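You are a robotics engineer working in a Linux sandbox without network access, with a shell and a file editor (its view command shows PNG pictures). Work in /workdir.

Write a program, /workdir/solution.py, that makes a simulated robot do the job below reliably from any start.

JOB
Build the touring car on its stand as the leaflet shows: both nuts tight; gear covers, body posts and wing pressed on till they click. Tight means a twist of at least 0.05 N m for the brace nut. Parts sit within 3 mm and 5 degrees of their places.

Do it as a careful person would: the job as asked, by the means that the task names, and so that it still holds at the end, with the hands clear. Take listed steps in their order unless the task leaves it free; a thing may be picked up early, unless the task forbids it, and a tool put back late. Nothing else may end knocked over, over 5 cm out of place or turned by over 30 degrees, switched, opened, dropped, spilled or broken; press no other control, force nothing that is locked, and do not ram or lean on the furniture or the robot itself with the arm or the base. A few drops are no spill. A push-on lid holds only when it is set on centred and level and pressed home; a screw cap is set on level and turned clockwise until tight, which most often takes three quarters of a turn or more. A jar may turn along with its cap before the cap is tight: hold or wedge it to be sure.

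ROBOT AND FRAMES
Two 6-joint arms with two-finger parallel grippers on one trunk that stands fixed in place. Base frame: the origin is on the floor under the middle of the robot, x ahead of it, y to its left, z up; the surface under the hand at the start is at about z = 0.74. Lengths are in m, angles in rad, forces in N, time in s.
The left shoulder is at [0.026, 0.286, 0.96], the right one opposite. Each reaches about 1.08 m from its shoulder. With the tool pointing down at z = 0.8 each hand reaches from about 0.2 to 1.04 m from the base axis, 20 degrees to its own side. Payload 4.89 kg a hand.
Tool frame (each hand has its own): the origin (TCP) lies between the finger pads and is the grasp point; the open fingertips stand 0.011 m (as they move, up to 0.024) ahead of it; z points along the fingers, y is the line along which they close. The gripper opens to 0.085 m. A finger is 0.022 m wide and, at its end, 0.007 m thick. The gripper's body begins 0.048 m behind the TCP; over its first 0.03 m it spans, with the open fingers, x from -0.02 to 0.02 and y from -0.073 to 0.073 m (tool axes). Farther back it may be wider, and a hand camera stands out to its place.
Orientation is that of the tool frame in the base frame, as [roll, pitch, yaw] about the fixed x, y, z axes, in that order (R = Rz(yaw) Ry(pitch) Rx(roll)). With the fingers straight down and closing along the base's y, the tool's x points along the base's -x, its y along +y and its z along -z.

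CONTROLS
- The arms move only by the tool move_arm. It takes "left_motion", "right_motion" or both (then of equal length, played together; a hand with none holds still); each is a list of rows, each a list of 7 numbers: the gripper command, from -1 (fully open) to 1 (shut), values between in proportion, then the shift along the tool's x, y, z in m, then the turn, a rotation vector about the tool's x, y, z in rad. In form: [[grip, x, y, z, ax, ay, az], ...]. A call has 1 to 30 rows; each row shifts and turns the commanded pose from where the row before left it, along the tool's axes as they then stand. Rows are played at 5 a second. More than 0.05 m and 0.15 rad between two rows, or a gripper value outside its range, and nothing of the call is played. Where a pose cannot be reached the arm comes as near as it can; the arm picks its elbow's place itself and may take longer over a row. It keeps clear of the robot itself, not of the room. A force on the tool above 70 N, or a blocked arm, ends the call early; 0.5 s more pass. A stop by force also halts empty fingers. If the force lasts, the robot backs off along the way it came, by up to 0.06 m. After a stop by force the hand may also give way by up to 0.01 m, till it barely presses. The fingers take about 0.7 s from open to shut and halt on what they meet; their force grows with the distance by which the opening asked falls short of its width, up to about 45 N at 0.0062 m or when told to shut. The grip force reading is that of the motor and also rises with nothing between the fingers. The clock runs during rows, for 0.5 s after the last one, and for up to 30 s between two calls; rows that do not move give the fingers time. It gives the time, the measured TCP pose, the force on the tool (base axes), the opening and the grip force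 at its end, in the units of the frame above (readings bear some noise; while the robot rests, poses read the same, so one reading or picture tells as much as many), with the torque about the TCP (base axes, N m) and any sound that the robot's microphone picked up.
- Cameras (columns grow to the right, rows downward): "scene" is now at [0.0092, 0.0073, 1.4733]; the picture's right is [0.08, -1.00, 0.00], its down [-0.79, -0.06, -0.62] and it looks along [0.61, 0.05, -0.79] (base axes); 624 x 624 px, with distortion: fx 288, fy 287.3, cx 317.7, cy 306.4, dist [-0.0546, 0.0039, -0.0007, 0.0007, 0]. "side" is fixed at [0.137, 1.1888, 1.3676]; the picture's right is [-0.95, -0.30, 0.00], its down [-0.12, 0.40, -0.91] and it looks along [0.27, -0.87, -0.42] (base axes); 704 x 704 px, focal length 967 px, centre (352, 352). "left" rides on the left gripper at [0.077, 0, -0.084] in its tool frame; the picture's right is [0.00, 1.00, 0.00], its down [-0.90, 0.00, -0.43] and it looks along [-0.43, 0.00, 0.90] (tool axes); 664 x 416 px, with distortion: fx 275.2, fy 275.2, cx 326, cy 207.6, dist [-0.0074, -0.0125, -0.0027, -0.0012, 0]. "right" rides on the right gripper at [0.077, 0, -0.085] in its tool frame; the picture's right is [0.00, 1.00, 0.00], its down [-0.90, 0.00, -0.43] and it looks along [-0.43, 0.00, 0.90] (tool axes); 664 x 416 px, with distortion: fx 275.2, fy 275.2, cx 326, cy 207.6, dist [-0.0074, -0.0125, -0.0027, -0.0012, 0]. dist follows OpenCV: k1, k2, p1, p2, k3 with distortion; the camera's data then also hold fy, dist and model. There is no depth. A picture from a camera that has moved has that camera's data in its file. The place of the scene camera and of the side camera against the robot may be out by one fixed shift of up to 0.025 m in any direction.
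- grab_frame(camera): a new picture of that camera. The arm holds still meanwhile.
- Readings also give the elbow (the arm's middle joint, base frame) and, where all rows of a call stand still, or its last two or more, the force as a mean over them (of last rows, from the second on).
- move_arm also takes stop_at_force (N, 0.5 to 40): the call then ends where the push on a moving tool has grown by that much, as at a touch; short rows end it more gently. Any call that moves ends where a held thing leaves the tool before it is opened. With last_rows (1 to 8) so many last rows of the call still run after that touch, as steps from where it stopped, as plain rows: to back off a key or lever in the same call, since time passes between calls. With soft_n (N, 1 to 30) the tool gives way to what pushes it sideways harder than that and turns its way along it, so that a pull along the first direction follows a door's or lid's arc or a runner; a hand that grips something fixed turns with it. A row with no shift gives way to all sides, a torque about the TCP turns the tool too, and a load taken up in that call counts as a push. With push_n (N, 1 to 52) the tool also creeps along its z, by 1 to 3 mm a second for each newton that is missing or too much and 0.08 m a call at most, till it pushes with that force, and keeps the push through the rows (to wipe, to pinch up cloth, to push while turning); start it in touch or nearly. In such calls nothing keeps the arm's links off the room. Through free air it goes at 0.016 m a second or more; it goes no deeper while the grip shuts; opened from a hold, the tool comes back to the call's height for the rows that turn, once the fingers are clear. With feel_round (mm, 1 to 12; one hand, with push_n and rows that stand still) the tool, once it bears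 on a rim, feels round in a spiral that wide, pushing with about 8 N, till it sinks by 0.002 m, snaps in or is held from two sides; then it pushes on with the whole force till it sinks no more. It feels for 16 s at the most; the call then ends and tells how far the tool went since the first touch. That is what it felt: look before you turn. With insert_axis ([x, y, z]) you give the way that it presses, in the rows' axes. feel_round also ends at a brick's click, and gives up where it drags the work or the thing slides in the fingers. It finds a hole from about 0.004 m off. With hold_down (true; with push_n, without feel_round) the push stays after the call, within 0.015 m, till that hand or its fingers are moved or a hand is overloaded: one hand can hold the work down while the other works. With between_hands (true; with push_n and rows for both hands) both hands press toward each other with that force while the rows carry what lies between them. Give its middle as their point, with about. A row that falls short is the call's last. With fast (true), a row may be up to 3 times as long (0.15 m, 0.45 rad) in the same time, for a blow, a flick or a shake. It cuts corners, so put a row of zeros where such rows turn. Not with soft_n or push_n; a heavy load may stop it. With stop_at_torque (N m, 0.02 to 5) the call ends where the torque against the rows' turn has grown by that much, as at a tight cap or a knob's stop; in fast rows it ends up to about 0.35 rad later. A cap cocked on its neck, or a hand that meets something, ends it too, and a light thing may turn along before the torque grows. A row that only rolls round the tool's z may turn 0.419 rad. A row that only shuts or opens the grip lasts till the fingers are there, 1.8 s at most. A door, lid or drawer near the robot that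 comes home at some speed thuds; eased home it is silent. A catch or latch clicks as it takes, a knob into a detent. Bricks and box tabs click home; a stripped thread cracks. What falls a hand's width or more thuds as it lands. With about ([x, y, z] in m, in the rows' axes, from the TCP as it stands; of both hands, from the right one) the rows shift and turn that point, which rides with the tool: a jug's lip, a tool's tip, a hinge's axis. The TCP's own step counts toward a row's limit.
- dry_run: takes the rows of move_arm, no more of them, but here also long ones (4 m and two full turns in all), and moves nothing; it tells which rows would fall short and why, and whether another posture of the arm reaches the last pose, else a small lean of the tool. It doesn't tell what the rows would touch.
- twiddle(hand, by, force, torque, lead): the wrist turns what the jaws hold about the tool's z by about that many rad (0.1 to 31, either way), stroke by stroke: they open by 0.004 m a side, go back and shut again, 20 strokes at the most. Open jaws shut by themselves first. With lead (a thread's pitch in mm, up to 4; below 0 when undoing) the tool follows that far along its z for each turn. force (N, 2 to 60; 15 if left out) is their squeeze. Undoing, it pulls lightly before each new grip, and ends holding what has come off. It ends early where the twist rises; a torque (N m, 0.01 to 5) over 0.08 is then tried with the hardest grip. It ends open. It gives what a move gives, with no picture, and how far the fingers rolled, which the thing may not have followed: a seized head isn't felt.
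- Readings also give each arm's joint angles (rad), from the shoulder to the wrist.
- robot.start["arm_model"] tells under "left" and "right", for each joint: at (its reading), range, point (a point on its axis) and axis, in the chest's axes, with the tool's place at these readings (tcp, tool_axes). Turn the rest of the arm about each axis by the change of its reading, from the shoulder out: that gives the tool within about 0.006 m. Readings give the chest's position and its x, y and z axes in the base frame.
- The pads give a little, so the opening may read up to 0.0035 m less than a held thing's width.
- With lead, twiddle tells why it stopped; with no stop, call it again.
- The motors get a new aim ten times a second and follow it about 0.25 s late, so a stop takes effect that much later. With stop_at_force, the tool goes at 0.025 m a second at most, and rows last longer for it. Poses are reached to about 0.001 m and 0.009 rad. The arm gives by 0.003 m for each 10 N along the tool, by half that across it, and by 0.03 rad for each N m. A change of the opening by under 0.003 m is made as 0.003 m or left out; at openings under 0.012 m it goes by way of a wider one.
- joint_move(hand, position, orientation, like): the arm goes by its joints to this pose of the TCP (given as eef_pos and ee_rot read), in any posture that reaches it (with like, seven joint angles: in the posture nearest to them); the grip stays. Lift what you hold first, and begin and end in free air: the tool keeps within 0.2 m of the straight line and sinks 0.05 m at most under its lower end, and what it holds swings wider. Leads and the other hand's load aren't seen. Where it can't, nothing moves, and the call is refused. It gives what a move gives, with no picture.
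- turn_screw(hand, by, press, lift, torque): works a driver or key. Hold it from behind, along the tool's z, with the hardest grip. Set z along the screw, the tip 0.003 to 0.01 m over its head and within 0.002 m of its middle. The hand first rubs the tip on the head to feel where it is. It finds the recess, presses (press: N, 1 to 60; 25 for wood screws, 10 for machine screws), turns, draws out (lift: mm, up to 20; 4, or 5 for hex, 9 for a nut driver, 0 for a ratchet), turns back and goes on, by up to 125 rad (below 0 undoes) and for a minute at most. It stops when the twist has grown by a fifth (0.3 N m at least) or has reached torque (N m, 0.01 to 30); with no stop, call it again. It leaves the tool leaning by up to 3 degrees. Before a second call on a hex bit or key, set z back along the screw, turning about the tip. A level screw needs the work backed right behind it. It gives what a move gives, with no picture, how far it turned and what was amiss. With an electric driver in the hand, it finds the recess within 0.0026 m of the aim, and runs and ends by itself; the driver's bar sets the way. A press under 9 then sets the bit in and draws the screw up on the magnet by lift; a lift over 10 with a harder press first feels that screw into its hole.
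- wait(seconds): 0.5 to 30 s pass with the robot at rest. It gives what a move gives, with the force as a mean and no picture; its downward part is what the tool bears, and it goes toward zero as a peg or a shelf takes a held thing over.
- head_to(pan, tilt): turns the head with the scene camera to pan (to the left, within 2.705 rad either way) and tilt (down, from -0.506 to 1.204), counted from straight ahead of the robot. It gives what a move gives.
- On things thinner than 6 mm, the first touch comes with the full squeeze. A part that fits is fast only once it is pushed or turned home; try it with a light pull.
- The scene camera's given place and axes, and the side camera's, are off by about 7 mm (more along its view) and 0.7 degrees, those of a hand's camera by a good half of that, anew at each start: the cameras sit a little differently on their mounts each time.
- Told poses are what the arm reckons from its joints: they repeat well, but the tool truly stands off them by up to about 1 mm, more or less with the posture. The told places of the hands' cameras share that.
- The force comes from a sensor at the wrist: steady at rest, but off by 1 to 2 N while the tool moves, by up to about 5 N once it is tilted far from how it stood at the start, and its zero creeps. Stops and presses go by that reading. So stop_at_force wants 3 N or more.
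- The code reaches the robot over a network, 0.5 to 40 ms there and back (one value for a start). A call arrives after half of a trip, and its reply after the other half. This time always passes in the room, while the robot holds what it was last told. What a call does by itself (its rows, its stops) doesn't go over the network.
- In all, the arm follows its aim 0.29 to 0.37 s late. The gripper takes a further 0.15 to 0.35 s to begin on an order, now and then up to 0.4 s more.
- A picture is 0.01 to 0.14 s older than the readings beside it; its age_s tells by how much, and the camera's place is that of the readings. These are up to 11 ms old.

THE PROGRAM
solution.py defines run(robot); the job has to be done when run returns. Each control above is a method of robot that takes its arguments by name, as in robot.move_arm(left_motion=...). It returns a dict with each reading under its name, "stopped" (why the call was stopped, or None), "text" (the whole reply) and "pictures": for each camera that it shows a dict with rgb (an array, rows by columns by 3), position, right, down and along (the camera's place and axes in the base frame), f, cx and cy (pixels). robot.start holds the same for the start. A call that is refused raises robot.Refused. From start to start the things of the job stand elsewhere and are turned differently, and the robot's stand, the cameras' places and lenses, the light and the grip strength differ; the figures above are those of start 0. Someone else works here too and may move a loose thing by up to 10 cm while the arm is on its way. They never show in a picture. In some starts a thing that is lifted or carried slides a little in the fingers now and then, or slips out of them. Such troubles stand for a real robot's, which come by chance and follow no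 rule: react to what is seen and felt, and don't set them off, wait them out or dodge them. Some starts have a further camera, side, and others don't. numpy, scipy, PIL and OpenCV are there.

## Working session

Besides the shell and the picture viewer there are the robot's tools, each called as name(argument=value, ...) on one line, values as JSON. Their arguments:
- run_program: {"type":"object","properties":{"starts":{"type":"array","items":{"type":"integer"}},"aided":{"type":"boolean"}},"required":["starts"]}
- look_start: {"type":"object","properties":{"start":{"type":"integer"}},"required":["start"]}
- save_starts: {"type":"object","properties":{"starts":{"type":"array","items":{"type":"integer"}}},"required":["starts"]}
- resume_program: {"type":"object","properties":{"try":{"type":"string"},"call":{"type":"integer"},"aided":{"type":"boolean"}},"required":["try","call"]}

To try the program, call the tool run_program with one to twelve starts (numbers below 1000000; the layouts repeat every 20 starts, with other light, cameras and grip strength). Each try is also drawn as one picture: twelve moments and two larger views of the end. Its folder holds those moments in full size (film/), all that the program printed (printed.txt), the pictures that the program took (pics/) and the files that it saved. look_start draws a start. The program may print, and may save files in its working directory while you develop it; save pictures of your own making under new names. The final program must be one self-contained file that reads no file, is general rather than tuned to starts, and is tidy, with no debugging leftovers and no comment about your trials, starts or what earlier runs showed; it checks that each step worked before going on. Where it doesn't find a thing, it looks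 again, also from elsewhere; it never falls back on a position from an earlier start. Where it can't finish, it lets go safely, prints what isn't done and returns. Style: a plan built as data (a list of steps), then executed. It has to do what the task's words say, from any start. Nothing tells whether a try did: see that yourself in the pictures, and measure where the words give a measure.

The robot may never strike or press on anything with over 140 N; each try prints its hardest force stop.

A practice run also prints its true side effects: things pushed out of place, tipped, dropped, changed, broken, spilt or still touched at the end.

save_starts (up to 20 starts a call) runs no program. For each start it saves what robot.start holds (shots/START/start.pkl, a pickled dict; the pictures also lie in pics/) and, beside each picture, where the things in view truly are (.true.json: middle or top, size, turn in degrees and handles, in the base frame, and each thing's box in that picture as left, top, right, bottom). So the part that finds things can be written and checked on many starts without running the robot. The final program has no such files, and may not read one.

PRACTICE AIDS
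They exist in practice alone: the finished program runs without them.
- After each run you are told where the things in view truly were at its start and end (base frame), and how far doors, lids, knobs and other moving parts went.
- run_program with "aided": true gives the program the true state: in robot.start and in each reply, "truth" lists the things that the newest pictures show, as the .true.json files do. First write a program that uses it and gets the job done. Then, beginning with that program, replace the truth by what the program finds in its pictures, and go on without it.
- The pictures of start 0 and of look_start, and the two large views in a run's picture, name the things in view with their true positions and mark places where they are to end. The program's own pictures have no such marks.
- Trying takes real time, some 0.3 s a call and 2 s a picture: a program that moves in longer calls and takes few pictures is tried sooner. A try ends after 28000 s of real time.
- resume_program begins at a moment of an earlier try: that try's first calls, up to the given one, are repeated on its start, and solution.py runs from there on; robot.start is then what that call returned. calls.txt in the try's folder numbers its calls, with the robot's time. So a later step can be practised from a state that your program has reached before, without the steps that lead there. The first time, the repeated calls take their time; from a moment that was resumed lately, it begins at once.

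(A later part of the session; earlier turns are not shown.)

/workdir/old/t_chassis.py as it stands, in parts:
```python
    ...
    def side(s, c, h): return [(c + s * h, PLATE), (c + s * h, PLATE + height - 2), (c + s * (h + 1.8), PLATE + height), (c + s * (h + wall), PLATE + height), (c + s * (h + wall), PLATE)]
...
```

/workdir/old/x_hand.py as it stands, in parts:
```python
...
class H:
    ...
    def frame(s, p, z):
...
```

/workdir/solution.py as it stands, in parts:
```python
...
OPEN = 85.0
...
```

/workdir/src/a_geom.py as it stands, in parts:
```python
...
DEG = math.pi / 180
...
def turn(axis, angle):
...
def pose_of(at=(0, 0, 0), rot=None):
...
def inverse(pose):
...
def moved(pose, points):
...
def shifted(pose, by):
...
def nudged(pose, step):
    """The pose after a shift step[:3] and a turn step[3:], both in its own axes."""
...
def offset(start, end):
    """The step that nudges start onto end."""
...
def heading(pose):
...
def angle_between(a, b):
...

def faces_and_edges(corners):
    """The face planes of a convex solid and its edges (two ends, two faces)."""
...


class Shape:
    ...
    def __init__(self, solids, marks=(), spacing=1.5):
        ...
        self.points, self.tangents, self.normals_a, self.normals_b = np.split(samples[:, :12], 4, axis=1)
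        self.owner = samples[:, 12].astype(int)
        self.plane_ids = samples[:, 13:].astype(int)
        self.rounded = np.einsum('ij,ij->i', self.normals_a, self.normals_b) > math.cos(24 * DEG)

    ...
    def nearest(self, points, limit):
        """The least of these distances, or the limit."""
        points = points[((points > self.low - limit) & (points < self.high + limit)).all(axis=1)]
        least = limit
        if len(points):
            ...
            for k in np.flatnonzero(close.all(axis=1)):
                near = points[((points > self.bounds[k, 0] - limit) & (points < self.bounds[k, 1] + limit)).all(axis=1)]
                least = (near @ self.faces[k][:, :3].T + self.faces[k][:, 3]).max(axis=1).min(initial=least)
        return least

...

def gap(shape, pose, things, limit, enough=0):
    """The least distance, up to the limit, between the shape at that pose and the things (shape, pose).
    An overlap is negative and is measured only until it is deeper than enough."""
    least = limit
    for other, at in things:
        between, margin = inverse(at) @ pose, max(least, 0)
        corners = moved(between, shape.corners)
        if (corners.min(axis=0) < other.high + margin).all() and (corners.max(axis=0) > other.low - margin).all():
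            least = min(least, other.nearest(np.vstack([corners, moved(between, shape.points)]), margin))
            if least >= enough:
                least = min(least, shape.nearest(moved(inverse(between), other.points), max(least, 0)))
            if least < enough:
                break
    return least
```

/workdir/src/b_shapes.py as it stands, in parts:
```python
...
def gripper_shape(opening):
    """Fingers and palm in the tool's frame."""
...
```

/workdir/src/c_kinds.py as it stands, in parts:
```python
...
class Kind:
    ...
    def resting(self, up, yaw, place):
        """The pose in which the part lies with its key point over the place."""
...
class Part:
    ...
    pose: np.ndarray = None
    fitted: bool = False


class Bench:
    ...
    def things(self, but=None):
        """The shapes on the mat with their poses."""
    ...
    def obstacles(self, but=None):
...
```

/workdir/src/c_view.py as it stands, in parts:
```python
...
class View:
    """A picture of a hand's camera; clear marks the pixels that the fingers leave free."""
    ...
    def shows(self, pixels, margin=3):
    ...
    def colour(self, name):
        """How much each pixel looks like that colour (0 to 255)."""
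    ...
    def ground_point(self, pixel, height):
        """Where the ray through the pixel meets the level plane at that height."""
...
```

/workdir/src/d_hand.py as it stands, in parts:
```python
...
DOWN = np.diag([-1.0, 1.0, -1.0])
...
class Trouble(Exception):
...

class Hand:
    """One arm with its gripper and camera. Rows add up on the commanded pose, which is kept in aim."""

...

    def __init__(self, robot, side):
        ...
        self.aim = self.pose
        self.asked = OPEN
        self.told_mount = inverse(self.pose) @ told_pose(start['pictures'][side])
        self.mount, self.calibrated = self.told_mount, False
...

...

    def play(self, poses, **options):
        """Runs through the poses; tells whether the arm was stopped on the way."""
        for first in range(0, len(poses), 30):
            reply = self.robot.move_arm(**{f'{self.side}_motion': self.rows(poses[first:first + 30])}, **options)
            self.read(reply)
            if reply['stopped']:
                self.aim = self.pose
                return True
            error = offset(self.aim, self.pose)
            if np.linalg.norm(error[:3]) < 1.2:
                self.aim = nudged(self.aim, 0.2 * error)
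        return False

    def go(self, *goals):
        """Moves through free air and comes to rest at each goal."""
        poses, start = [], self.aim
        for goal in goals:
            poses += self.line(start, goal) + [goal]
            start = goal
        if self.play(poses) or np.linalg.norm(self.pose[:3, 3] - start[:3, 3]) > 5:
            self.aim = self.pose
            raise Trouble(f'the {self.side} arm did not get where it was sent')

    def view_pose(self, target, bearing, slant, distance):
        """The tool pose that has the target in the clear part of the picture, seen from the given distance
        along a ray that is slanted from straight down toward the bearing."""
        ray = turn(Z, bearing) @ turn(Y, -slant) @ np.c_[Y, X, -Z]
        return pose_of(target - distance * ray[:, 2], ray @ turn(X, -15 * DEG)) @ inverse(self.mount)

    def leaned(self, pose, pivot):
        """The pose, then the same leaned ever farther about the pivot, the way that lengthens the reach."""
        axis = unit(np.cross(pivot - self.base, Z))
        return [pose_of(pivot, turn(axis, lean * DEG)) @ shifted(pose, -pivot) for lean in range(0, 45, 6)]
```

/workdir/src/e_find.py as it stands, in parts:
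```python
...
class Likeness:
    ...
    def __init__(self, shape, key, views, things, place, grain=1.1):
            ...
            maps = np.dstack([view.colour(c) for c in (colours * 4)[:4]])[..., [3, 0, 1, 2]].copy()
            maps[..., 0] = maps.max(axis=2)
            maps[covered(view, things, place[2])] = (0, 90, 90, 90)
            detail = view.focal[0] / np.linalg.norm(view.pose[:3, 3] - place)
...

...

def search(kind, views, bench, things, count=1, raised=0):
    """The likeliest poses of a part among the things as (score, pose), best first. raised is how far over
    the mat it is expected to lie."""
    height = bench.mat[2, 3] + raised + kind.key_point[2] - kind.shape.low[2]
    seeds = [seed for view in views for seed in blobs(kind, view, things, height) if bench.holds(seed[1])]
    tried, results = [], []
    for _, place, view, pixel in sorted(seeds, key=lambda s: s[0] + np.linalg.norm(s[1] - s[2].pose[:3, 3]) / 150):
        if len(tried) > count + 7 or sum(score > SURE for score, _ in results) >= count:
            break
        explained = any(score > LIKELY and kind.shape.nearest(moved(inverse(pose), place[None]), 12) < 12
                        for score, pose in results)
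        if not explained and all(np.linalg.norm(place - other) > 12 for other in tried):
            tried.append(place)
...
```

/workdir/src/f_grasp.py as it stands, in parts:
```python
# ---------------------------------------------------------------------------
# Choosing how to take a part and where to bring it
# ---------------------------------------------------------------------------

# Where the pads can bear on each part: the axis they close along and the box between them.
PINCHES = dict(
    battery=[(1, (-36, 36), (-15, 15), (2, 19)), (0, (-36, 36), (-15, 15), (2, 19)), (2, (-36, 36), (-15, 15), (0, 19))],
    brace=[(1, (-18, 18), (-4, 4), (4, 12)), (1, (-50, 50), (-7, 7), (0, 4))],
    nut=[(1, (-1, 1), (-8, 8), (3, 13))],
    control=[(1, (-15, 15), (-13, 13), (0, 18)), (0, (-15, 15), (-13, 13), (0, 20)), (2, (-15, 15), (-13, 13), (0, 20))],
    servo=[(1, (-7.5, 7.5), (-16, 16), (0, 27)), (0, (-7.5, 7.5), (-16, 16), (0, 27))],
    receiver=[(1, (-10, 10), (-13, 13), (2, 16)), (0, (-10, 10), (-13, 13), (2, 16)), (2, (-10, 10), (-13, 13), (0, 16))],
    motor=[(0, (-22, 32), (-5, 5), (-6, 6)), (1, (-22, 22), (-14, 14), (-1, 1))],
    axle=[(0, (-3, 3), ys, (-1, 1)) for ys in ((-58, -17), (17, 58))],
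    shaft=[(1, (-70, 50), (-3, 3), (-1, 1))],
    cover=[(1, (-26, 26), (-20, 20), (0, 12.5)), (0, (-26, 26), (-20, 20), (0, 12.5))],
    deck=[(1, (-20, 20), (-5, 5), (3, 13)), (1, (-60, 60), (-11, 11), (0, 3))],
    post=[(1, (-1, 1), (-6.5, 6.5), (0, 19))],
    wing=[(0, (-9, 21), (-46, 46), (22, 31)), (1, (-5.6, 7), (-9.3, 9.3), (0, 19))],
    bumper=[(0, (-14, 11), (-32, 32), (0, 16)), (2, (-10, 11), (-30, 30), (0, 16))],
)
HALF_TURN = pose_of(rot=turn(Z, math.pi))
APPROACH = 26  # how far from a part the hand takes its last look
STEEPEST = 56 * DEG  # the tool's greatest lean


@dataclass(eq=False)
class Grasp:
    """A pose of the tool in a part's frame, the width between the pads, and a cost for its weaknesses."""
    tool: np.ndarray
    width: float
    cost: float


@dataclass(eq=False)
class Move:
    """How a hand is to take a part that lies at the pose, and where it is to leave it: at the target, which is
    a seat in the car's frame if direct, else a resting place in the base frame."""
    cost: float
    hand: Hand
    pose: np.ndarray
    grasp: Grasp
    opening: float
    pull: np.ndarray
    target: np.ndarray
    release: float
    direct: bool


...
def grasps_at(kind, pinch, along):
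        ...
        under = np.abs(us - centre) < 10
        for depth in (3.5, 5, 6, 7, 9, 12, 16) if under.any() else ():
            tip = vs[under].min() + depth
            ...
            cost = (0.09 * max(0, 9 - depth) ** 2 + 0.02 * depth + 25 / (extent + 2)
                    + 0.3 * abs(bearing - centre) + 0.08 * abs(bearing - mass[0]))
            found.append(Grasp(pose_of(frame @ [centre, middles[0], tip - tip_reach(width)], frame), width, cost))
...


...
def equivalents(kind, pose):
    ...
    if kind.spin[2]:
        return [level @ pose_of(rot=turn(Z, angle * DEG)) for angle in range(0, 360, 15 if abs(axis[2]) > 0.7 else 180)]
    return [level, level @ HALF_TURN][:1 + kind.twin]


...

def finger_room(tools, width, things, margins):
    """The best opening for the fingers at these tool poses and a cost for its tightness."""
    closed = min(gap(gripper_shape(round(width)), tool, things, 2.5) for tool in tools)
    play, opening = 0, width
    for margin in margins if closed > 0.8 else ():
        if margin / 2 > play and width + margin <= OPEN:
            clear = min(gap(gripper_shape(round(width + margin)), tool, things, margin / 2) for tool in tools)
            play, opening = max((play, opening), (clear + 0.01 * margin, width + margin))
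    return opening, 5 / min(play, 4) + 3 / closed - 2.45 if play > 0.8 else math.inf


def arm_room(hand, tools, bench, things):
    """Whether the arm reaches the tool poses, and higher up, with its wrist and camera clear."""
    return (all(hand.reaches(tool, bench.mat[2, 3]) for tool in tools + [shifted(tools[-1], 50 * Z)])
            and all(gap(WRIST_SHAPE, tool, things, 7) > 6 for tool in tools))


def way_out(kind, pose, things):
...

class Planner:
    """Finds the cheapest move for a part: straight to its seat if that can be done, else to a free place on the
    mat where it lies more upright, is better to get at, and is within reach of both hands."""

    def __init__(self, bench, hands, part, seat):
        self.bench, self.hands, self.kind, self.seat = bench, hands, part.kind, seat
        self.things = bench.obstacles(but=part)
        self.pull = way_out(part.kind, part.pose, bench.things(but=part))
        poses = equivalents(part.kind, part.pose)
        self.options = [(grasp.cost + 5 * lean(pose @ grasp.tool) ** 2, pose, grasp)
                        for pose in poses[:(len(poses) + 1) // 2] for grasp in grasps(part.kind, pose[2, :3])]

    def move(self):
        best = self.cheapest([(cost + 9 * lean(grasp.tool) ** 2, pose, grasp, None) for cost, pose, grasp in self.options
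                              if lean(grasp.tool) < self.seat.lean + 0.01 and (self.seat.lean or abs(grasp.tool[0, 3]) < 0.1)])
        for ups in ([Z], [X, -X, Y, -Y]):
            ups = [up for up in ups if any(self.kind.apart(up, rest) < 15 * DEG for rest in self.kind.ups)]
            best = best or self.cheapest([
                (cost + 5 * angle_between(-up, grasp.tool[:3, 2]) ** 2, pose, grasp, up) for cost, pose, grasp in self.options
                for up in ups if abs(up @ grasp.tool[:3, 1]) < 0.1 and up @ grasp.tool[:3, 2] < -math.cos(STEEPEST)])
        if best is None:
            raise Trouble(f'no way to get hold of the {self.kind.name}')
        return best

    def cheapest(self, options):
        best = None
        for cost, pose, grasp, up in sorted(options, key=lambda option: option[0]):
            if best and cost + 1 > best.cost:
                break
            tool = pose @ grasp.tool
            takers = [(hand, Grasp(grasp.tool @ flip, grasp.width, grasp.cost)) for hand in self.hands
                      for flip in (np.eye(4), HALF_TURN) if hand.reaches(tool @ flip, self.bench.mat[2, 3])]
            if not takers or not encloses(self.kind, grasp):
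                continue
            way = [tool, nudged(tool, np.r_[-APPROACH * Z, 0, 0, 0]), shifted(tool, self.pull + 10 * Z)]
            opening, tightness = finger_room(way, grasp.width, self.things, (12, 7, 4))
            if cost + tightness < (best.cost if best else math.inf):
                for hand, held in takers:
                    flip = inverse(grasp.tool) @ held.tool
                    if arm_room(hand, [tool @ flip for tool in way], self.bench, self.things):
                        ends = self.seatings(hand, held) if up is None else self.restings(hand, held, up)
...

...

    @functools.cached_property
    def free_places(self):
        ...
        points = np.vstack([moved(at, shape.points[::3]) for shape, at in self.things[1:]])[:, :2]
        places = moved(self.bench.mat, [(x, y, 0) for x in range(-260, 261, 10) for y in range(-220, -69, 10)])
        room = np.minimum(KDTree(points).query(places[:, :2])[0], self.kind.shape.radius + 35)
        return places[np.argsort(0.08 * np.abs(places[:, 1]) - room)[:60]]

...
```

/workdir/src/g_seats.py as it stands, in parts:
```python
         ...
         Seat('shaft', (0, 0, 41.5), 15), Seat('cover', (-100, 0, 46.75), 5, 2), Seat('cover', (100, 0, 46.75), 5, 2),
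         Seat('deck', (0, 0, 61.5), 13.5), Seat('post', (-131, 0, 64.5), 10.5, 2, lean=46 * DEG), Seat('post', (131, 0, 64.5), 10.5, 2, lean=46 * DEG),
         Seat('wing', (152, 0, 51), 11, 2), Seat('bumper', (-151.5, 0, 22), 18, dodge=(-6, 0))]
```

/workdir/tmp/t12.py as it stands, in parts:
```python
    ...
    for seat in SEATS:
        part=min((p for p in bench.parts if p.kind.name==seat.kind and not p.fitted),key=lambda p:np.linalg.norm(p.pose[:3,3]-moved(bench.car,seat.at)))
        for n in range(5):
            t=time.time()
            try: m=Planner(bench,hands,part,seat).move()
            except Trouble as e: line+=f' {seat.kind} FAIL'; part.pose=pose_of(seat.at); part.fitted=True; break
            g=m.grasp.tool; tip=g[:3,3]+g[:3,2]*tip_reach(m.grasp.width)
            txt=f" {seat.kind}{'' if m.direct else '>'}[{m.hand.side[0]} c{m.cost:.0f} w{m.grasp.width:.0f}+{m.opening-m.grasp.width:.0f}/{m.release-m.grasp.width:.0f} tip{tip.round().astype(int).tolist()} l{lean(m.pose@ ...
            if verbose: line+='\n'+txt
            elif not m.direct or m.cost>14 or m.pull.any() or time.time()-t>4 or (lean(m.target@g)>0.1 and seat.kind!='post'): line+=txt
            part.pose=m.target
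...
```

View /workdir/tmp/a.png

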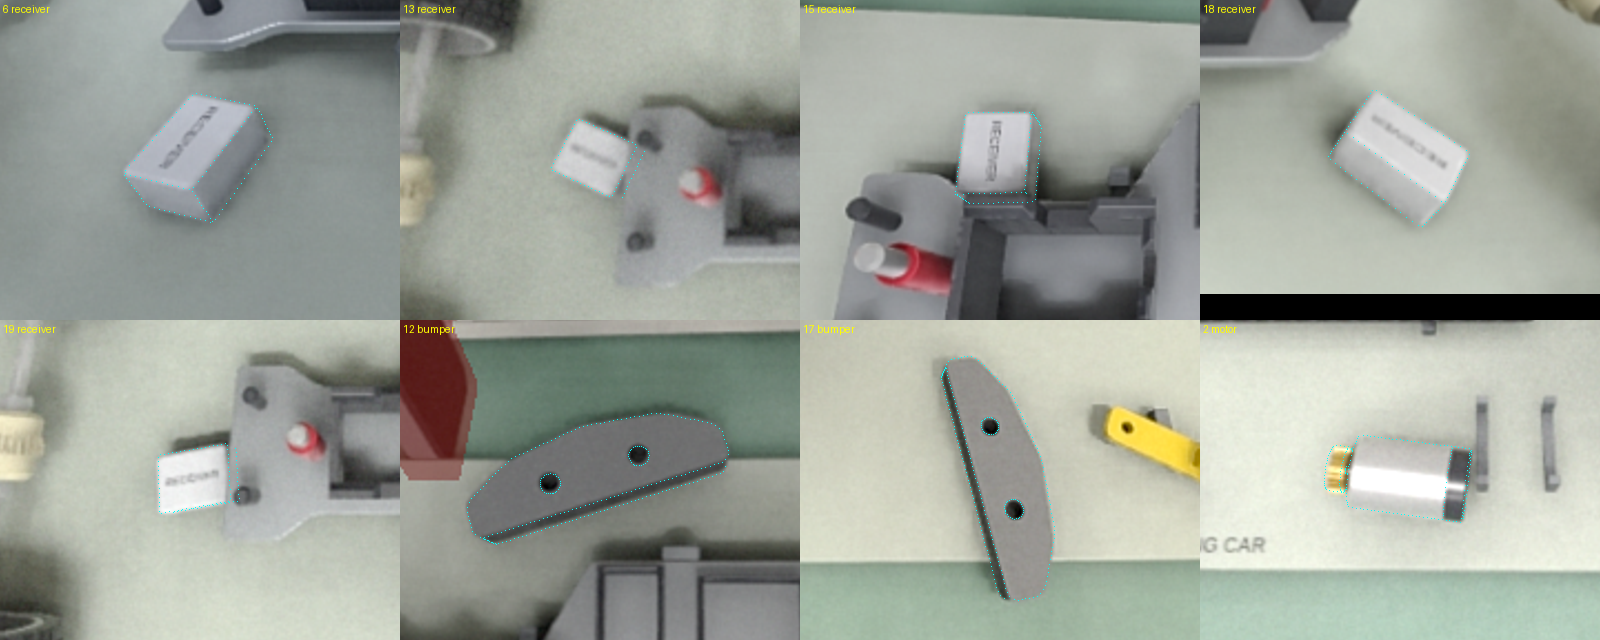

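```bash
cd /workdir; python - <<'E'
p='/workdir/src/a_geom.py'; s=open(p).read()
a=s.index('def gap')
s=s[:a]+'''def gap(shape, pose, things, limit, enough=0):
    """The least distance, up to the limit, between the shape at that pose and the things (shape, pose).
    An overlap is negative and is measured only until it is deeper than enough."""
    least, to_shape = limit, inverse(pose)
    between = to_shape @ np.array([at for _, at in things])
    middles, halves = np.array([(other.middle, other.high - other.middle) for other, _ in things]).swapaxes(0, 1)[..., None]
    apart = np.abs((between[:, :3, :3] @ middles)[..., 0] + between[:, :3, 3] - shape.middle)
    spare = apart - (np.abs(between[:, :3, :3]) @ halves)[..., 0] - (shape.high - shape.middle)
    for k in np.flatnonzero(spare.max(axis=1) < limit):
        other = things[k][0]
        least = min(least, shape.nearest(moved(between[k], other.points), max(least, 0)))
        if least >= enough:
            least = min(least, other.nearest(moved(inverse(between[k]), shape.outline), max(least, 0)))
        if least < enough:
            break
    return least
'''
s=s.replace("        self.owner = samples[:, 12].astype(int)\n","        self.outline = np.vstack([self.corners, self.points])\n        self.owner = samples[:, 12].astype(int)\n")
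s=s.replace('''        points = points[((points > self.low - limit) & (points < self.high + limit)).all(axis=1)]
''','''        points = within(points, self.low - limit, self.high + limit)
''').replace('''                near = points[((points > self.bounds[k, 0] - limit) & (points < self.bounds[k, 1] + limit)).all(axis=1)]
                least = (near @ self.faces[k][:, :3].T + self.faces[k][:, 3]).max(axis=1).min(initial=least)
''','''                near = within(points, self.bounds[k, 0] - limit, self.bounds[k, 1] + limit)
                if len(near):
                    least = min(least, (self.faces[k][:, :3] @ near.T + self.faces[k][:, 3:]).max(axis=0).min())
''')
s=s.replace('''def faces_and_edges(corners):''','''def within(points, low, high):
    inside = (points > low) & (points < high)
    return points[inside[:, 0] & inside[:, 1] & inside[:, 2]]


def faces_and_edges(corners):''')
open(p,'w').write(s)

p='/workdir/src/f_grasp.py'; s=open(p).read()
s=s.replace('''        for depth in (3.5, 5, 6, 7, 9, 12, 16) if under.any() else ():''','''        for depth in (3.5, 5, 6, 7, 9, 12, 16) if under.any() and np.ptp(us[under]) > min(5.5, np.ptp(us) - 0.1) else ():''')
s=s.replace("+ 0.3 * abs(bearing - centre) + 0.08","+ 0.05 * (bearing - centre) ** 2 + 0.08")
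a=s.index("class Planner"); b=s.index("    @functools.cached_property")
s=s[:a]+'''class Planner:
    """Finds the cheapest moves for a loose part."""

    def __init__(self, bench, hands, part):
        self.bench, self.hands, self.kind = bench, hands, part.kind
        self.things = bench.obstacles(but=part)
        self.pull = way_out(part.kind, part.pose, bench.things(but=part))
        poses = equivalents(part.kind, part.pose)
        self.options = [(grasp.cost + 5 * lean(pose @ grasp.tool) ** 2, pose, grasp)
                        for pose in poses[:(len(poses) + 1) // 2] for grasp in grasps(part.kind, pose[2, :3])]

    def to_seat(self, seat, fussy):
        """The move that brings the part straight to its seat, if there is one; if fussy, only with a firm grasp."""
        steepest = 1 * DEG if seat.screwed else 16 * DEG if fussy else 46 * DEG
        return self.cheapest(False, [
            (cost + 9 * lean(grasp.tool) ** 2, pose, grasp, seat) for cost, pose, grasp in self.options
            if lean(grasp.tool) < steepest and grasp.cost < (6 if fussy else 12) and not (seat.screwed and grasp.tool[0, 3])])

    def aside(self):
        """The move to a free place within reach of both hands, where the part lies upright or else on its side."""
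        for ups in ([Z], [X, -X, Y, -Y]):
            ups = [up for up in ups if any(self.kind.apart(up, rest) < 15 * DEG for rest in self.kind.ups)]
            move = self.cheapest(True, [
                (cost + 5 * angle_between(-up, grasp.tool[:3, 2]) ** 2, pose, grasp, up) for cost, pose, grasp in self.options
                for up in ups if abs(up @ grasp.tool[:3, 1]) < 0.1 and up @ grasp.tool[:3, 2] < -math.cos(STEEPEST)])
            if move:
                return move
        return None

    def cheapest(self, aside, options):
        best, bound = None, math.inf
        for cost, pose, grasp, end in sorted(options, key=lambda option: option[0]):
            if cost + 1 > bound:
                break
            tool = pose @ grasp.tool
            takers = [(hand, flip) for hand in self.hands for flip in (np.eye(4), HALF_TURN)
                      if hand.reaches(tool @ flip, self.bench.mat[2, 3])]
            if not takers or not encloses(self.kind, grasp):
                continue
            way = [tool, nudged(tool, np.r_[-APPROACH * Z, 0, 0, 0]), shifted(tool, self.pull + 10 * Z)]
            opening, tightness = finger_room(way, grasp.width, self.things, (12, 7, 4))
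            for hand, flip in takers:
                if cost + tightness < bound and arm_room(hand, [at @ flip for at in way], self.bench, self.things):
                    held = Grasp(grasp.tool @ flip, grasp.width, grasp.cost)
                    so_far = cost + tightness + hand.strain(tool @ flip)
                    for more, target, release in self.restings(hand, held, end) if aside else self.seatings(hand, held, end, bound - so_far):
                        if so_far + more < bound:
                            bound = so_far + more
                            best = Move(hand, pose, held, opening, self.pull, target, release, aside)
        return best

    def seatings(self, hand, grasp, seat, bound):
        """A way to seat the part with this grasp, as (cost, pose in the car's frame, opening to let go)."""
        found = []
        for target in seat.poses:
            tool = target @ grasp.tool
            if hand.reaches(self.bench.car @ tool, self.bench.mat[2, 3]):
                eye = (tool @ hand.mount)[:3, 3]
                outlook = 0.015 * math.hypot(eye[0] - 0.7 * target[0, 3], eye[1]) + 0.02 * max(0, 70 - eye[2] + tool[2, 3])
                found.append((outlook + hand.strain(self.bench.car @ tool), target))
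        for cost, target in sorted(found, key=lambda pair: pair[0]):
            tools = [self.bench.car @ shifted(target, way) @ grasp.tool for way in [np.zeros(3), *seat.way]]
            if cost < bound:
                release, tightness = finger_room(tools, grasp.width, self.things, (8, 4))
                if cost + tightness < bound and arm_room(hand, tools, self.bench, self.things):
                    bound = cost + tightness
                    yield bound, target, release

'''+s[b:]
s=s.replace('''    a seat in the car's frame if direct, else a resting place in the base frame."""
    cost: float
''','''    a resting place in the base frame if aside, else a seat in the car's frame."""
''').replace("    direct: bool\n","    aside: bool\n")
s=s.replace('''        places = moved(self.bench.mat, [(x, y, 0) for x in range(-260, 261, 10) for y in range(-220, -69, 10)])
''','''        places = moved(self.bench.mat, [(x, y, 0) for x in range(-260, 261, 10) for y in range(-220, -69, 10)
                                        if y < -100 - self.kind.shape.radius * (abs(x) < 200)])
''')
s=s.replace('''    closed = min(gap(gripper_shape(round(width)), tool, things, 2.5) for tool in tools)
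    play, opening = 0, width
    for margin in margins if closed > 0.8 else ():
        if margin / 2 > play and width + margin <= OPEN:
            clear = min(gap(gripper_shape(round(width + margin)), tool, things, margin / 2) for tool in tools)
            play, opening''','''    def clearance(opening, least):
        for tool in tools:
            least = gap(gripper_shape(round(opening)), tool, things, least, enough=0.8) if least > 0.8 else least
        return least

    closed, play, opening = clearance(width, 2.5), 0, width
    for margin in margins if closed > 0.8 else ():
        if margin / 2 > play and width + margin <= OPEN:
            clear = clearance(width + margin, min(margin / 2, 4))
            play, opening''').replace("return opening, 5 / min(play, 4) + 3 / closed - 2.45 if play > 0.8 else math.inf","return opening, 5 / play + 3 / closed - 2.4 if play > 0.9 else math.inf")
open(p,'w').write(s)

p='/workdir/src/g_seats.py'; s=open(p).read()
a=s.index('SEATS')
s='''@dataclass(eq=False)
class Seat:
    """Where a part belongs in the car's frame. It begins to engage at the entry height over that place, and
    rests proud of it until it is screwed or pressed home. dodge is a level offset at which the part has to
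    come down to the entry height."""
    name: str
    at: tuple
    entry: float
    proud: float = 0
    screwed: bool = False
    dodge: tuple = (0, 0)

    def __post_init__(self):
        self.kind = KINDS[self.name]
        self.poses = equivalents(self.kind, pose_of(self.at))
        over = (self.entry + 3) * Z
        self.way = [over] + [over + (*self.dodge, rise) for rise in (0, 25)] * any(self.dodge)


'''+s[a:].replace("lean=0","screwed=True").replace(", lean=46 * DEG","")
open(p,'w').write(s)
p='/workdir/tmp/t12.py'; s=open(p).read()
s=s.replace("p.kind.name==seat.kind","p.kind is seat.kind").replace("{seat.kind}","{seat.name}").replace("seat.kind!='post'","1")
s=s.replace("""            try: m=Planner(bench,hands,part,seat).move()
            except Trouble as e: line""","""            P=Planner(bench,hands,part); m=P.to_seat(seat,n<2) or P.aside()
            if m: m.direct=not m.aside; m.cost=m.grasp.cost
            else: line""").replace("m.cost>14","m.cost>5").replace("c{m.cost:.0f}","c{m.cost:.1f}")
s=s.replace("        for n in range(5):\n","""        for o in bench.parts:
            if o is not part and not o.fitted and gap(o.kind.shape,o.pose,[(seat.kind.shape,bench.car@seat.poses[0])],20)<gap(o.kind.shape,o.pose,[(CHASSIS,bench.car)],23)-3:
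                m=Planner(bench,hands,o).aside(); line+=f' ASIDE {o.kind.name} for {seat.name} {m and moved(inverse(bench.car),m.target[:3,3]).round()}'
                if m: o.pose=m.target
        for n in range(5):
""")
s=s.replace("elif not m.direct or","elif seat.name=='post' and m.cost<9 and n<2 and time.time()-t<4: pass\n            elif not m.direct or")
open(p,'w').write(s)
E
(OMP_NUM_THREADS=1 timeout 550 python tmp/t12.py "range(0,10)" > tmp/o1.txt 2>&1 &  OMP_NUM_THREADS=1 timeout 550 python tmp/t12.py "range(10,20)" > tmp/o2.txt 2>&1; wait); cat tmp/o1.txt tmp/o2.txt; OMP_NUM_THREADS=1 python tmp/t12.py "[7]" v
```

```text
0: nut>[l c7.4 w16+12/10 tip[1,0,9] l45/45 0.3s] nut[l c2.8 w16+12/8 tip[0,0,4] l0/0 4.3s] receiver[l c3.1 w26+4/8 tip[-4,0,12] l15/15 1.1s] 19s
1: receiver[r c1.9 w26+12/8 tip[2,0,9] l0/0 pull4 0.4s] 12s
2: nut>[l c4.7 w16+12/10 tip[-1,0,7] l45/45 0.7s] nut[r c2.8 w16+12/8 tip[0,0,4] l0/0 4.9s] motor>[l c1.3 w28+12/10 tip[1,0,-8] l0/0 3.1s] motor[l c3.7 w54+12/8 tip[5,2,1] l0/0 4.1s] 25s
3: motor[r c5.5 w54+12/8 tip[5,3,5] l15/15 2.1s] shaft[r c4.6 w6+12/4 tip[-9,0,-3] l15/15 2.0s] 15s
4: post>[r c11.3 w13+12/10 tip[5,0,8] l45/45 0.1s] 13s
5: 14s
6: receiver>[l c1.3 w20+12/10 tip[0,0,7] l0/0 2.0s] post>[l c11.3 w13+4/10 tip[5,0,8] l45/45 0.1s] 12s
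7: brace[r c3.1 w8+12/8 tip[-9,0,8] l15/15 0.6s] 17s
8: post>[r c11.3 w13+12/10 tip[5,0,8] l45/45 0.1s] 13s
9: control[r c1.4 w26+12/8 tip[-1,0,12] l15/15 2.9s] shaft[r c4.6 w6+12/4 tip[-9,0,-3] l15/15 1.9s] deck[r c1.4 w10+12/8 tip[1,0,7] l15/15 0.8s] 16s
10: 12s
11: 15s
12: ASIDE bumper for axle [  -7. -220.   -0.] post>[r c3.1 w13+12/10 tip[-4,0,10] l0/0 0.8s] post>[r c3.1 w13+12/10 tip[-4,0,10] l0/0 0.9s] post>[r c3.1 w13+12/10 tip[-4,0,10] l0/0 1.0s] 19s
13: nut>[l c7.1 w16+12/10 tip[2,0,5] l45/45 1.6s] nut>[r c4.7 w16+12/10 tip[-1,0,7] l45/45 0.4s] nut[l c2.8 w16+12/8 tip[0,0,4] l0/0 6.0s] receiver>[l c2.2 w20+12/10 tip[0,-8,4] l0/0 pull4 1.3s] 22s
14: brace[r c2.0 w8+12/8 tip[1,0,8] l10/15 0.4s] nut[l c2.8 w16+12/8 tip[0,0,4] l0/0 4.4s] receiver[r c2.3 w26+7/8 tip[-2,0,12] l15/15 1.2s] 16s
15: receiver>[l c2.2 w20+12/10 tip[0,-8,4] l0/0 pull4 0.9s] 16s
16: nut[l c2.8 w16+12/8 tip[0,0,4] l0/0 4.5s] 15s
17: battery[l c2.1 w30+7/8 tip[10,0,13] l15/15 1.4s] bumper>[l c3.1 w25+12/10 tip[-2,-22,4] l0/0 0.4s] 14s
18: receiver>[r c1.3 w20+12/10 tip[0,0,7] l0/0 2.1s] 15s
19: nut>[l c2.5 w16+12/10 tip[-2,0,1] l0/0 0.2s] nut[l c2.8 w16+12/8 tip[0,0,4] l0/0 4.6s] receiver>[l c1.5 w20+12/10 tip[0,2,4] l0/0 1.6s] 19s
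7:
 battery[r c1.3 w30+12/8 tip[0,0,10] l0/0 1.3s]
 brace[r c3.1 w8+12/8 tip[-9,0,8] l15/15 0.8s]
 nut[l c2.8 w16+12/8 tip[0,0,4] l0/0 2.8s]
 nut[r c2.8 w16+12/8 tip[0,0,4] l0/0 2.2s]
 control[r c2.4 w30+12/8 tip[0,-4,14] l0/0 1.0s]
 servo[r c1.4 w32+12/8 tip[0,0,11] l0/0 0.3s]
 receiver[r c1.8 w26+12/8 tip[0,0,9] l0/0 0.4s]
 motor[r c3.7 w54+12/8 tip[5,2,1] l0/0 1.9s]
 axle[l c3.9 w6+12/8 tip[0,-31,-8] l0/0 0.2s]
 axle[r c3.9 w6+12/8 tip[0,-31,-8] l0/0 0.1s]
 shaft[r c4.8 w6+12/4 tip[-7,0,-6] l0/0 1.7s]
 cover[l c1.3 w40+12/8 tip[0,0,4] l0/0 0.4s]
 cover[r c1.3 w40+12/8 tip[0,0,4] l14/0 0.1s]
 deck[r c1.3 w10+12/8 tip[0,0,4] l0/0 0.1s]
 post>[l c6.6 w13+12/10 tip[2,0,11] l45/45 0.1s]
 post[l c2.3 w13+12/8 tip[0,0,7] l0/0 2.9s]
 post>[r c2.5 w13+12/10 tip[-5,0,10] l0/0 0.2s]
 post>[r c8.9 w13+12/10 tip[3,0,12] l45/45 0.2s]
 post[r c1.8 w13+12/8 tip[0,0,3] l0/0 1.1s]
 wing[r c3.1 w30+12/8 tip[6,22,22] l0/0 0.7s]
 bumper[l c4.6 w25+12/8 tip[-2,-30,7] l0/0 0.6s] 19s
```

```bash
cd /workdir; ls runs/011_start0/pics | head -8; python - <<'E'
p='/workdir/src/f_grasp.py'; s=open(p).read()
a=s.index('def finger_room'); b=s.index('def arm_room')
s=s[:a]+'''def finger_room(tools, width, things, margins):
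    """The best opening for the fingers at these tool poses and a cost for its tightness. The first of the things
    is the room, whose surfaces they may come nearer to."""
    def clearance(opening, others, least):
        for tool in tools:
            least = gap(gripper_shape(round(opening)), tool, others, least, enough=0.8) if least > 0.8 else least
        return least

    ground, play, opening = clearance(width, things[:1], 3), 0, width
    for margin in margins if ground > 0.8 and clearance(width, things[1:], 1) > 0.8 else ():
        if margin / 2 > play and width + margin <= OPEN and clearance(width + margin, things[:1], 1) > 0.8:
            clear = clearance(width + margin, things[1:], min(margin / 2, 4))
            play, opening = max((play, opening), (clear + 0.01 * margin, width + margin))
    return opening, 6 / play + 3 / ground - 2.45 if play > 0.9 else math.inf


'''+s[b:]
a=s.index("    @functools.cached_property")
s=s[:a].rstrip()+'\n'
s=s.replace('''class Planner:''','''def free_places(bench, kind, things):
    """Places on the mat between the two arms and away from the car, the roomiest first."""
    points = np.vstack([moved(at, shape.points[::3]) for shape, at in things[1:]])[:, :2]
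    places = moved(bench.mat, [(x, y, 0) for x in range(-280, 281, 14) for y in range(-220, -69, 14)
                               if y < -100 - kind.shape.radius * (abs(x) < 200)])
    room = np.minimum(KDTree(points).query(places[:, :2])[0], kind.shape.radius + 45)
    return places[np.argsort(0.08 * np.abs(places[:, 1]) - room)[:50]]


def restings(bench, things, places, hand, kind, grasp, up):
    """A way to lay the part down at one of the places with that side up, as (cost, pose, opening to let go).
    Where the fingers would meet the mat first, it is let go from a little higher."""
    fingers = moved(grasp.tool, gripper_shape(round(grasp.width)).corners)
    drop, release = max(0, (kind.shape.corners @ up).min() - (fingers @ up).min() + 1), min(OPEN, grasp.width + 10)
    for place, yaw in itertools.product(places, (0, 180, 90, 270, 45, 135, 225, 315)) if drop < 4.5 else ():
        target = kind.resting(up, heading(bench.car) + yaw * DEG, place + drop * Z)
        target = shifted(target, (place - moved(target, kind.shape.middle)) * [1, 1, 0])
        tools = [target @ grasp.tool, shifted(target @ grasp.tool, 20 * Z)]
        if (arm_room(hand, tools, bench, things) and gap(kind.shape, target, things[1:], 8) > 7
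                and gap(gripper_shape(round(release)), tools[0], things[1:], 5) > 4):
            return [(1.5 * drop, target, release)]
    return []


class Planner:''')
s=s.replace('''        steepest = 1 * DEG if seat.screwed else 16 * DEG if fussy else 46 * DEG
        return self.cheapest(False, [
            (cost + 9 * lean(grasp.tool) ** 2, pose, grasp, seat) for cost, pose, grasp in self.options
            if lean(grasp.tool) < steepest and grasp.cost < (6 if fussy else 12) and not (seat.screwed and grasp.tool[0, 3])])
''','''        steepest = 1 * DEG if seat.screwed else 16 * DEG if fussy else 46 * DEG
        options = [(cost + 9 * lean(grasp.tool) ** 2, pose, grasp, seat) for cost, pose, grasp in self.options
                   if lean(grasp.tool) < steepest and grasp.cost < (6 if fussy else 12)
                   and not (seat.screwed and abs(grasp.tool[0, 3]) > 0.1)]
        return self.cheapest(options, self.seatings, aside=False)
''')
a=s.index("        for ups in ([Z], [X, -X, Y, -Y]):"); b=s.index("        best, bound = None")
s=s[:a]+'''        places = free_places(self.bench, self.kind, self.things)
        for ups in ([Z], [X, -X, Y, -Y]):
            ups = [up for up in ups if any(self.kind.apart(up, rest) < 15 * DEG for rest in self.kind.ups)]
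            options = [(cost + 5 * angle_between(-up, grasp.tool[:3, 2]) ** 2, pose, grasp, up)
                       for cost, pose, grasp in self.options for up in ups
                       if abs(up @ grasp.tool[:3, 1]) < 0.1 and up @ grasp.tool[:3, 2] < -math.cos(STEEPEST)]
            ends = lambda hand, grasp, up, _: restings(self.bench, self.things, places, hand, self.kind, grasp, up)
            if move := self.cheapest(options, ends, aside=True):
                return move
        return None

    def cheapest(self, options, ends, aside):
'''+s[b:]
s=s.replace("in self.restings(hand, held, end) if aside else self.seatings(hand, held, end, bound - so_far):","in ends(hand, held, end, bound - so_far):")
s=s.replace('''        for cost, target in sorted(found, key=lambda pair: pair[0]):
''','''        for cost, target in sorted(found, key=lambda pair: pair[0])[:12:2 if len(found) > 2 else 1]:
''')
s=s.replace('''        return [level @ pose_of(rot=turn(Z, angle * DEG)) for angle in range(0, 360, 15 if abs(axis[2]) > 0.7 else 180)]''','''        return [level @ pose_of(rot=turn(Z, angle * DEG)) for angle in range(0, 360, 30 if abs(axis[2]) > 0.7 else 180)]''')
s=s.replace("[:12:2 if len(found) > 2 else 1]","")
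open(p,'w').write(s)

p='/workdir/src/e_find.py'; s=open(p).read()
s=s.replace('''            maps[..., 0] = maps.max(axis=2)
''','''            maps[..., 0] = maps.max(axis=2) * ~covered(view, things, -math.inf)
''')
s=s.replace('''def search(kind, views, bench, things, count=1, raised=0):
    """The likeliest poses of a part among the things as (score, pose), best first. raised is how far over
    the mat it is expected to lie."""''','''def search(kind, views, bench, things, count=1, raised=0, expected=None):
    """The likeliest poses of a part among the things as (score, pose), best first. raised is how far over
    the mat it is thought to lie; an expected pose is tried first."""''')
s=s.replace('''    tried, results = [], []
''','''    tried, results = [], []
    if expected is not None:
        key, lowest = moved(expected, kind.key_point), moved(expected, kind.shape.corners)[:, 2].min()
        level = lowest if lowest > bench.level(key) + 12 else bench.level(key)
        guesses = [expected] + resting_guesses(kind, views[0], views[0].pixels(key[None])[0], level)
        results.append(recognise(kind, views, bench, things, guesses, views[0].pose[:3, 3]))
''')
s+='''

# ---------------------------------------------------------------------------
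# The chassis, and the true places of the cameras
# ---------------------------------------------------------------------------

def spot_chassis(view, height):
    """The rough pose of the chassis, whose red posts and studs stand out, as (score, pose)."""
    mask = (view.colour('red') > 110) & view.clear
    _, _, stats, centres = cv2.connectedComponentsWithStats(mask.astype(np.uint8))
    largest = np.argsort(-stats[1:, cv2.CC_STAT_AREA])[:14] + 1
    places = [view.ground_point(centres[k], height + 36) for k in largest]
    if not places:
        return 0, None
    likeness = Likeness(CHASSIS, 'red', [view], [], places[0], grain=3)
    guesses = [pose_of(place - 36 * Z, turn(Z, yaw * DEG)) @ pose_of((-x, -y, 0))
               for place in places for yaw in range(0, 360, 10) for x, y in ((-32, -35), (60, -35))]
    climbs = [likeness.climb(pose, (8, 4, 2), (0, 1, 5)) for pose in sorted(guesses, key=likeness)[-6:]]
    return max(climbs, key=lambda pair: pair[0])


def calibrate(hand, views, car):
    """Corrects the place of the hand's camera so that its views agree about the chassis.
    Gives the chassis' pose and how far the views still disagree (1 is usual)."""
    def errors(steps):
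        mount, pose = nudged(hand.told_mount, steps[:6]), nudged(car, steps[6:])
        apart = [offset(local, inverse(view.tool @ mount) @ pose) / np.repeat((0.4, 0.002), 3) for view, local in zip(views, seen)]
        return np.concatenate(apart + [steps / np.repeat((5, 0.01, 15, 0.03), 3)])

    steps = np.zeros(12)
    for reaches in ((8, 6, 4, 3, 2), (5, 3, 2, 1.5), (3, 2, 1.5, 1.5)):
        pose, seen = nudged(car, steps[6:]), []
        for view in views:
            starts = [pose]
            if not steps.any():
                likeness = Likeness(CHASSIS, 'red', [view], [], pose[:3, 3] + 30 * Z)
                starts.append(likeness.climb(pose, (6, 3, 1.5), (0, 1, 2, 5))[1])
            fits = [fit(CHASSIS, start, [view], (5, 5, 5, 0.02, 0.02, 0.02), reaches=reaches) for start in starts]
            seen.append(inverse(view.pose) @ max(fits, key=lambda pair: pair[1].mean())[0])
        result = least_squares(errors, steps, loss='soft_l1', x_scale=np.repeat((1, 0.005, 1, 0.005), 3))
        steps, hand.mount = result.x, nudged(hand.told_mount, result.x[:6])
    return nudged(car, steps[6:]), math.sqrt(np.mean(result.fun[:-12] ** 2))


def mat_colour(views, bench):
    """The colour of the mat in these views, which all other colours are judged against."""
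    grid = moved(bench.mat, [(x, y, 0) for x in range(-340, 341, 8) for y in range(-236, 85, 8)])
    samples = []
    for view in views:
        pixels = view.pixels(grid)
        column, row = np.rint(pixels[view.shows(pixels)]).astype(int).T
        samples.append(view.rgb[row, column])
    samples = np.vstack(samples).astype(np.float32)
    bright = samples[samples[:, 1] > np.percentile(samples[:, 1], 40)]
    return np.median(bright / bright[:, 1:2], axis=0) * np.float32(np.percentile(bright[:, 1], 30))
'''
open(p,'w').write(s)

p='/workdir/src/d_hand.py'; s=open(p).read()
s=s.replace('''class Hand:''','''@dataclass(eq=False)
class Load:
    """A held part, its pose in the tool's frame, and the width between the pads."""
    part: Part
    pose: np.ndarray
    width: float


class Hand:''')
s=s.replace("        self.asked = OPEN\n","        self.asked, self.load = OPEN, None\n        self.home = pose_of((420, self.sign * 600, 1080), DOWN)\n")
a=s.index("    def play"); b=s.index("    def view_pose")
s=s[:a]+'''    def play(self, poses, **options):
        """Runs through the poses; tells whether the arm was stopped on the way."""
        for first in range(0, len(poses), 30):
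            reply = self.robot.move_arm(**{f'{self.side}_motion': self.rows(poses[first:first + 30])}, **options)
            self.read(reply)
            error = offset(self.aim, self.pose)
            if reply['stopped'] or 'heard' in self.text: note('   ', self.side, reply['stopped'], [l for l in self.text.split('\\n') if 'heard' in l], self.force)  #dbg
            if reply['stopped']:
                self.aim = self.pose
            elif np.linalg.norm(error[:3]) < 1.2:
                self.aim = nudged(self.aim, 0.2 * error)
            if self.load and self.opening < self.asked + 1:
                part, self.load = self.load.part, None
                part.last_seen = self.pose[:3, 3]
                raise Trouble(f'the {part.kind.name} slipped out of the fingers')
            if reply['stopped']:
                return True
        return False

    def follow(self, poses):
        """Moves through free air and comes to rest at the last pose."""
        if self.play(poses + poses[-1:]) or np.linalg.norm(self.pose[:3, 3] - poses[-1][:3, 3]) > 5:
            note('    short by', self.pose[:3, 3] - poses[-1][:3, 3], self.posture(poses[-1]), self.text[-300:])  #dbg
            self.aim = self.pose
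            raise Trouble(f'the {self.side} arm did not get where it was sent')

    def go(self, goal):
        self.follow(self.line(self.aim, goal))

    def creep(self, goal, force, step=5):
        """Moves slowly to the goal; tells whether the push grew by that force on the way."""
        return self.play(self.line(self.aim, goal, step), stop_at_force=force)

    def settle(self, goal, size):
        """Takes out what is left of the way to the goal, for a thing of that size."""
        for _ in range(3):
            error = offset(self.pose, goal)
            if np.linalg.norm(error[:2]) < 0.25 and abs(error[2]) < 1 and np.linalg.norm(error[3:]) * size < 0.3:
                break
            if self.play(self.line(self.aim, nudged(self.aim, error), 5), stop_at_force=8):
                break

    def grip(self, opening):
        self.asked = min(max(opening, 0), OPEN)
        self.play([self.aim] * 3)

    def look(self):
        return View(self.robot.grab_frame(camera=self.side)['pictures'][self.side], self)

    def body(self, pose):
        """The shapes of the hand and its load with the tool at that pose."""
        load = [(self.load.part.kind.shape, pose @ self.load.pose)] if self.load else []
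        return [(gripper_shape(round(self.asked)), pose), (WRIST_SHAPE, pose)] + load

'''+s[b:]
open(p,'w').write(s)
p='/workdir/src/c_kinds.py'; s=open(p).read()
s=s.replace("    fitted: bool = False\n","    fitted: bool = False\n    last_seen: np.ndarray = None\n")
open(p,'w').write(s)
E
cat > tmp/t15.py <<'E'
import sys; sys.path.insert(0,'/workdir/tools')
from dev import *
loadsrc('a_geom','b_shapes','c_kinds','d_hand','c_view','e_find')
M=pickle.load(open('data/mounts.pkl','rb')); rng=np.random.default_rng(0)
for k in eval(sys.argv[1]):
    D,hands,V=load(k); car=pose_of(D['C'],turn(Z,-90*DEG)); line=f'{k}'
    for s,h in hands.items():
        t=time.time(); v=[v for v in V if v.hand is h and v.tag=='survey'][1]
        sc,p=spot_chassis(v,748); e=offset(car,p); t1=time.time()
        c,rms=calibrate(h,[v for v in V if v.hand is h and v.tag=='cal'],p if sc>0.3 else car); e2=offset(M[k][s+'car'],c); dm=offset(M[k][s],h.mount)
        line+=f' | {sc:.2f} {e[:2].round()} {e[5]/DEG:.0f} {t1-t:.0f}s rms {rms:.1f} car {e2[:3].round(1)} mount {np.abs(dm[:3]).max():.1f} {time.time()-t1:.0f}s'
    print(line,flush=True)
E
(OMP_NUM_THREADS=1 timeout 550 python tmp/t15.py "range(0,10)" > tmp/o1.txt 2>&1 &  OMP_NUM_THREADS=1 timeout 550 python tmp/t15.py "range(10,20)" > tmp/o2.txt 2>&1; wait); cat tmp/o1.txt tmp/o2.txt
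```

```text
000_left.json
000_left.png
000_right.json
000_right.png
000_scene.json
000_scene.png
000_side.json
000_side.png
0 | 0.62 [-3.  1.] -1 0s rms 0.8 car [0.  0.1 0.1] mount 0.4 3s | 0.49 [2. 3.] -0 1s rms 0.8 car [ 0.1 -0.  -0. ] mount 0.2 3s
1 | 0.62 [2. 2.] -1 0s rms 0.5 car [ 0.  -0.1  0.2] mount 0.2 1s | 0.60 [ 2. -0.] -0 0s rms 0.7 car [ 0.1 -0.  -0. ] mount 0.1 3s
2 | 0.62 [4. 3.] -1 0s rms 0.8 car [0.  0.1 0.2] mount 0.3 2s | 0.63 [-1. -0.] -0 0s rms 0.8 car [0.1 0.  0.1] mount 0.2 3s
3 | 0.48 [-1.  5.] -0 0s rms 0.8 car [-0.1 -0.1  0.4] mount 0.4 2s | 0.57 [4. 4.] -1 1s rms 0.8 car [ 0.1 -0.1  0.2] mount 0.2 1s
4 | 0.64 [-3. -3.] -1 1s rms 0.9 car [0.  0.1 0.3] mount 0.2 3s | 0.58 [-3.  1.] -0 1s rms 0.9 car [0.1 0.  0.2] mount 0.4 3s
5 | 0.45 [-0. -6.] -1 1s rms 0.7 car [-0.   0.   0.2] mount 0.4 2s | 0.35 [ 238. -271.] -172 1s rms 1.2 car [ 240.4 -270.     0.7] mount 11.3 1s
6 | 0.42 [ 8. -0.] -0 0s rms 0.8 car [ 0. -0. -0.] mount 0.3 3s | 0.47 [-8. -1.] -0 0s rms 0.7 car [0.1 0.  0.1] mount 0.2 3s
7 | 0.64 [ 1. -1.] -0 0s rms 1.1 car [0.1 0.  0. ] mount 0.3 3s | 0.53 [-4. -2.] 1 1s rms 0.8 car [ 0.1 -0.   0.1] mount 0.1 3s
8 | 0.62 [ 1. -6.] -0 1s rms 0.7 car [0.  0.  0.1] mount 0.1 4s | 0.65 [-1. -0.] -0 0s rms 0.6 car [0.1 0.  0. ] mount 0.2 2s
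9 | 0.64 [0. 1.] -0 0s rms 0.5 car [-0.1 -0.1  0.5] mount 0.9 2s | 0.64 [2. 2.] -0 1s rms 0.4 car [ 0. -0.  0.] mount 0.3 2s
10 | 0.55 [-2.  1.] -0 0s rms 1.0 car [-0. -0.  0.] mount 0.2 3s | 0.67 [-1.  3.] 0 1s rms 0.8 car [ 0.  -0.   0.2] mount 0.1 2s
11 | 0.65 [0. 0.] -0 0s rms 0.9 car [-0.1  0.   0. ] mount 0.3 2s | 0.64 [-6.  4.] -1 1s rms 0.7 car [ 0.1 -0.   0.2] mount 0.1 3s
12 | 0.64 [-1. -2.] -0 0s rms 1.0 car [0.  0.  0.1] mount 0.1 2s | 0.43 [2. 1.] -1 0s rms 0.9 car [ 0.1 -0.1  0.1] mount 0.2 3s
13 | 0.62 [-5.  0.] -0 1s rms 1.1 car [-0.   0.   0.1] mount 0.3 4s | 0.55 [-2.  3.] -0 1s rms 0.9 car [ 0.1 -0.   0.1] mount 0.0 3s
14 | 0.41 [-1.  2.] -0 1s rms 0.9 car [-0.  -0.   0.1] mount 0.2 3s | 0.64 [2. 1.] -0 1s rms 0.7 car [ 0.1 -0.   0.1] mount 0.2 3s
15 | 0.50 [ 2. -2.] -1 0s rms 0.8 car [ 0. -0. -0.] mount 0.3 3s | 0.64 [-4.  3.] -1 1s rms 0.7 car [ 0.1 -0.   0.1] mount 0.0 3s
16 | 0.60 [ 7. -1.] -0 0s rms 0.8 car [-0.   0.   0.1] mount 0.1 3s | 0.65 [-3.  5.] -0 0s rms 0.8 car [ 0.  -0.   0.1] mount 0.1 3s
17 | 0.53 [ 1. -4.] -0 1s rms 0.8 car [-0.  0.  0.] mount 0.2 4s | 0.60 [ 1. -2.] -0 1s rms 0.6 car [ 0.1 -0.   0.1] mount 0.1 3s
18 | 0.57 [-0.  0.] -0 0s rms 0.9 car [-0.   0.   0.1] mount 0.3 3s | 0.65 [1. 0.] -0 1s rms 0.9 car [ 0.1 -0.   0.1] mount 0.2 3s
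19 | 0.63 [-2.  0.] -1 1s rms 1.0 car [-0.   0.   0.1] mount 0.2 4s | 0.64 [-3. -4.] -0 1s rms 0.7 car [ 0.1 -0.   0.1] mount 0.2 4s
```

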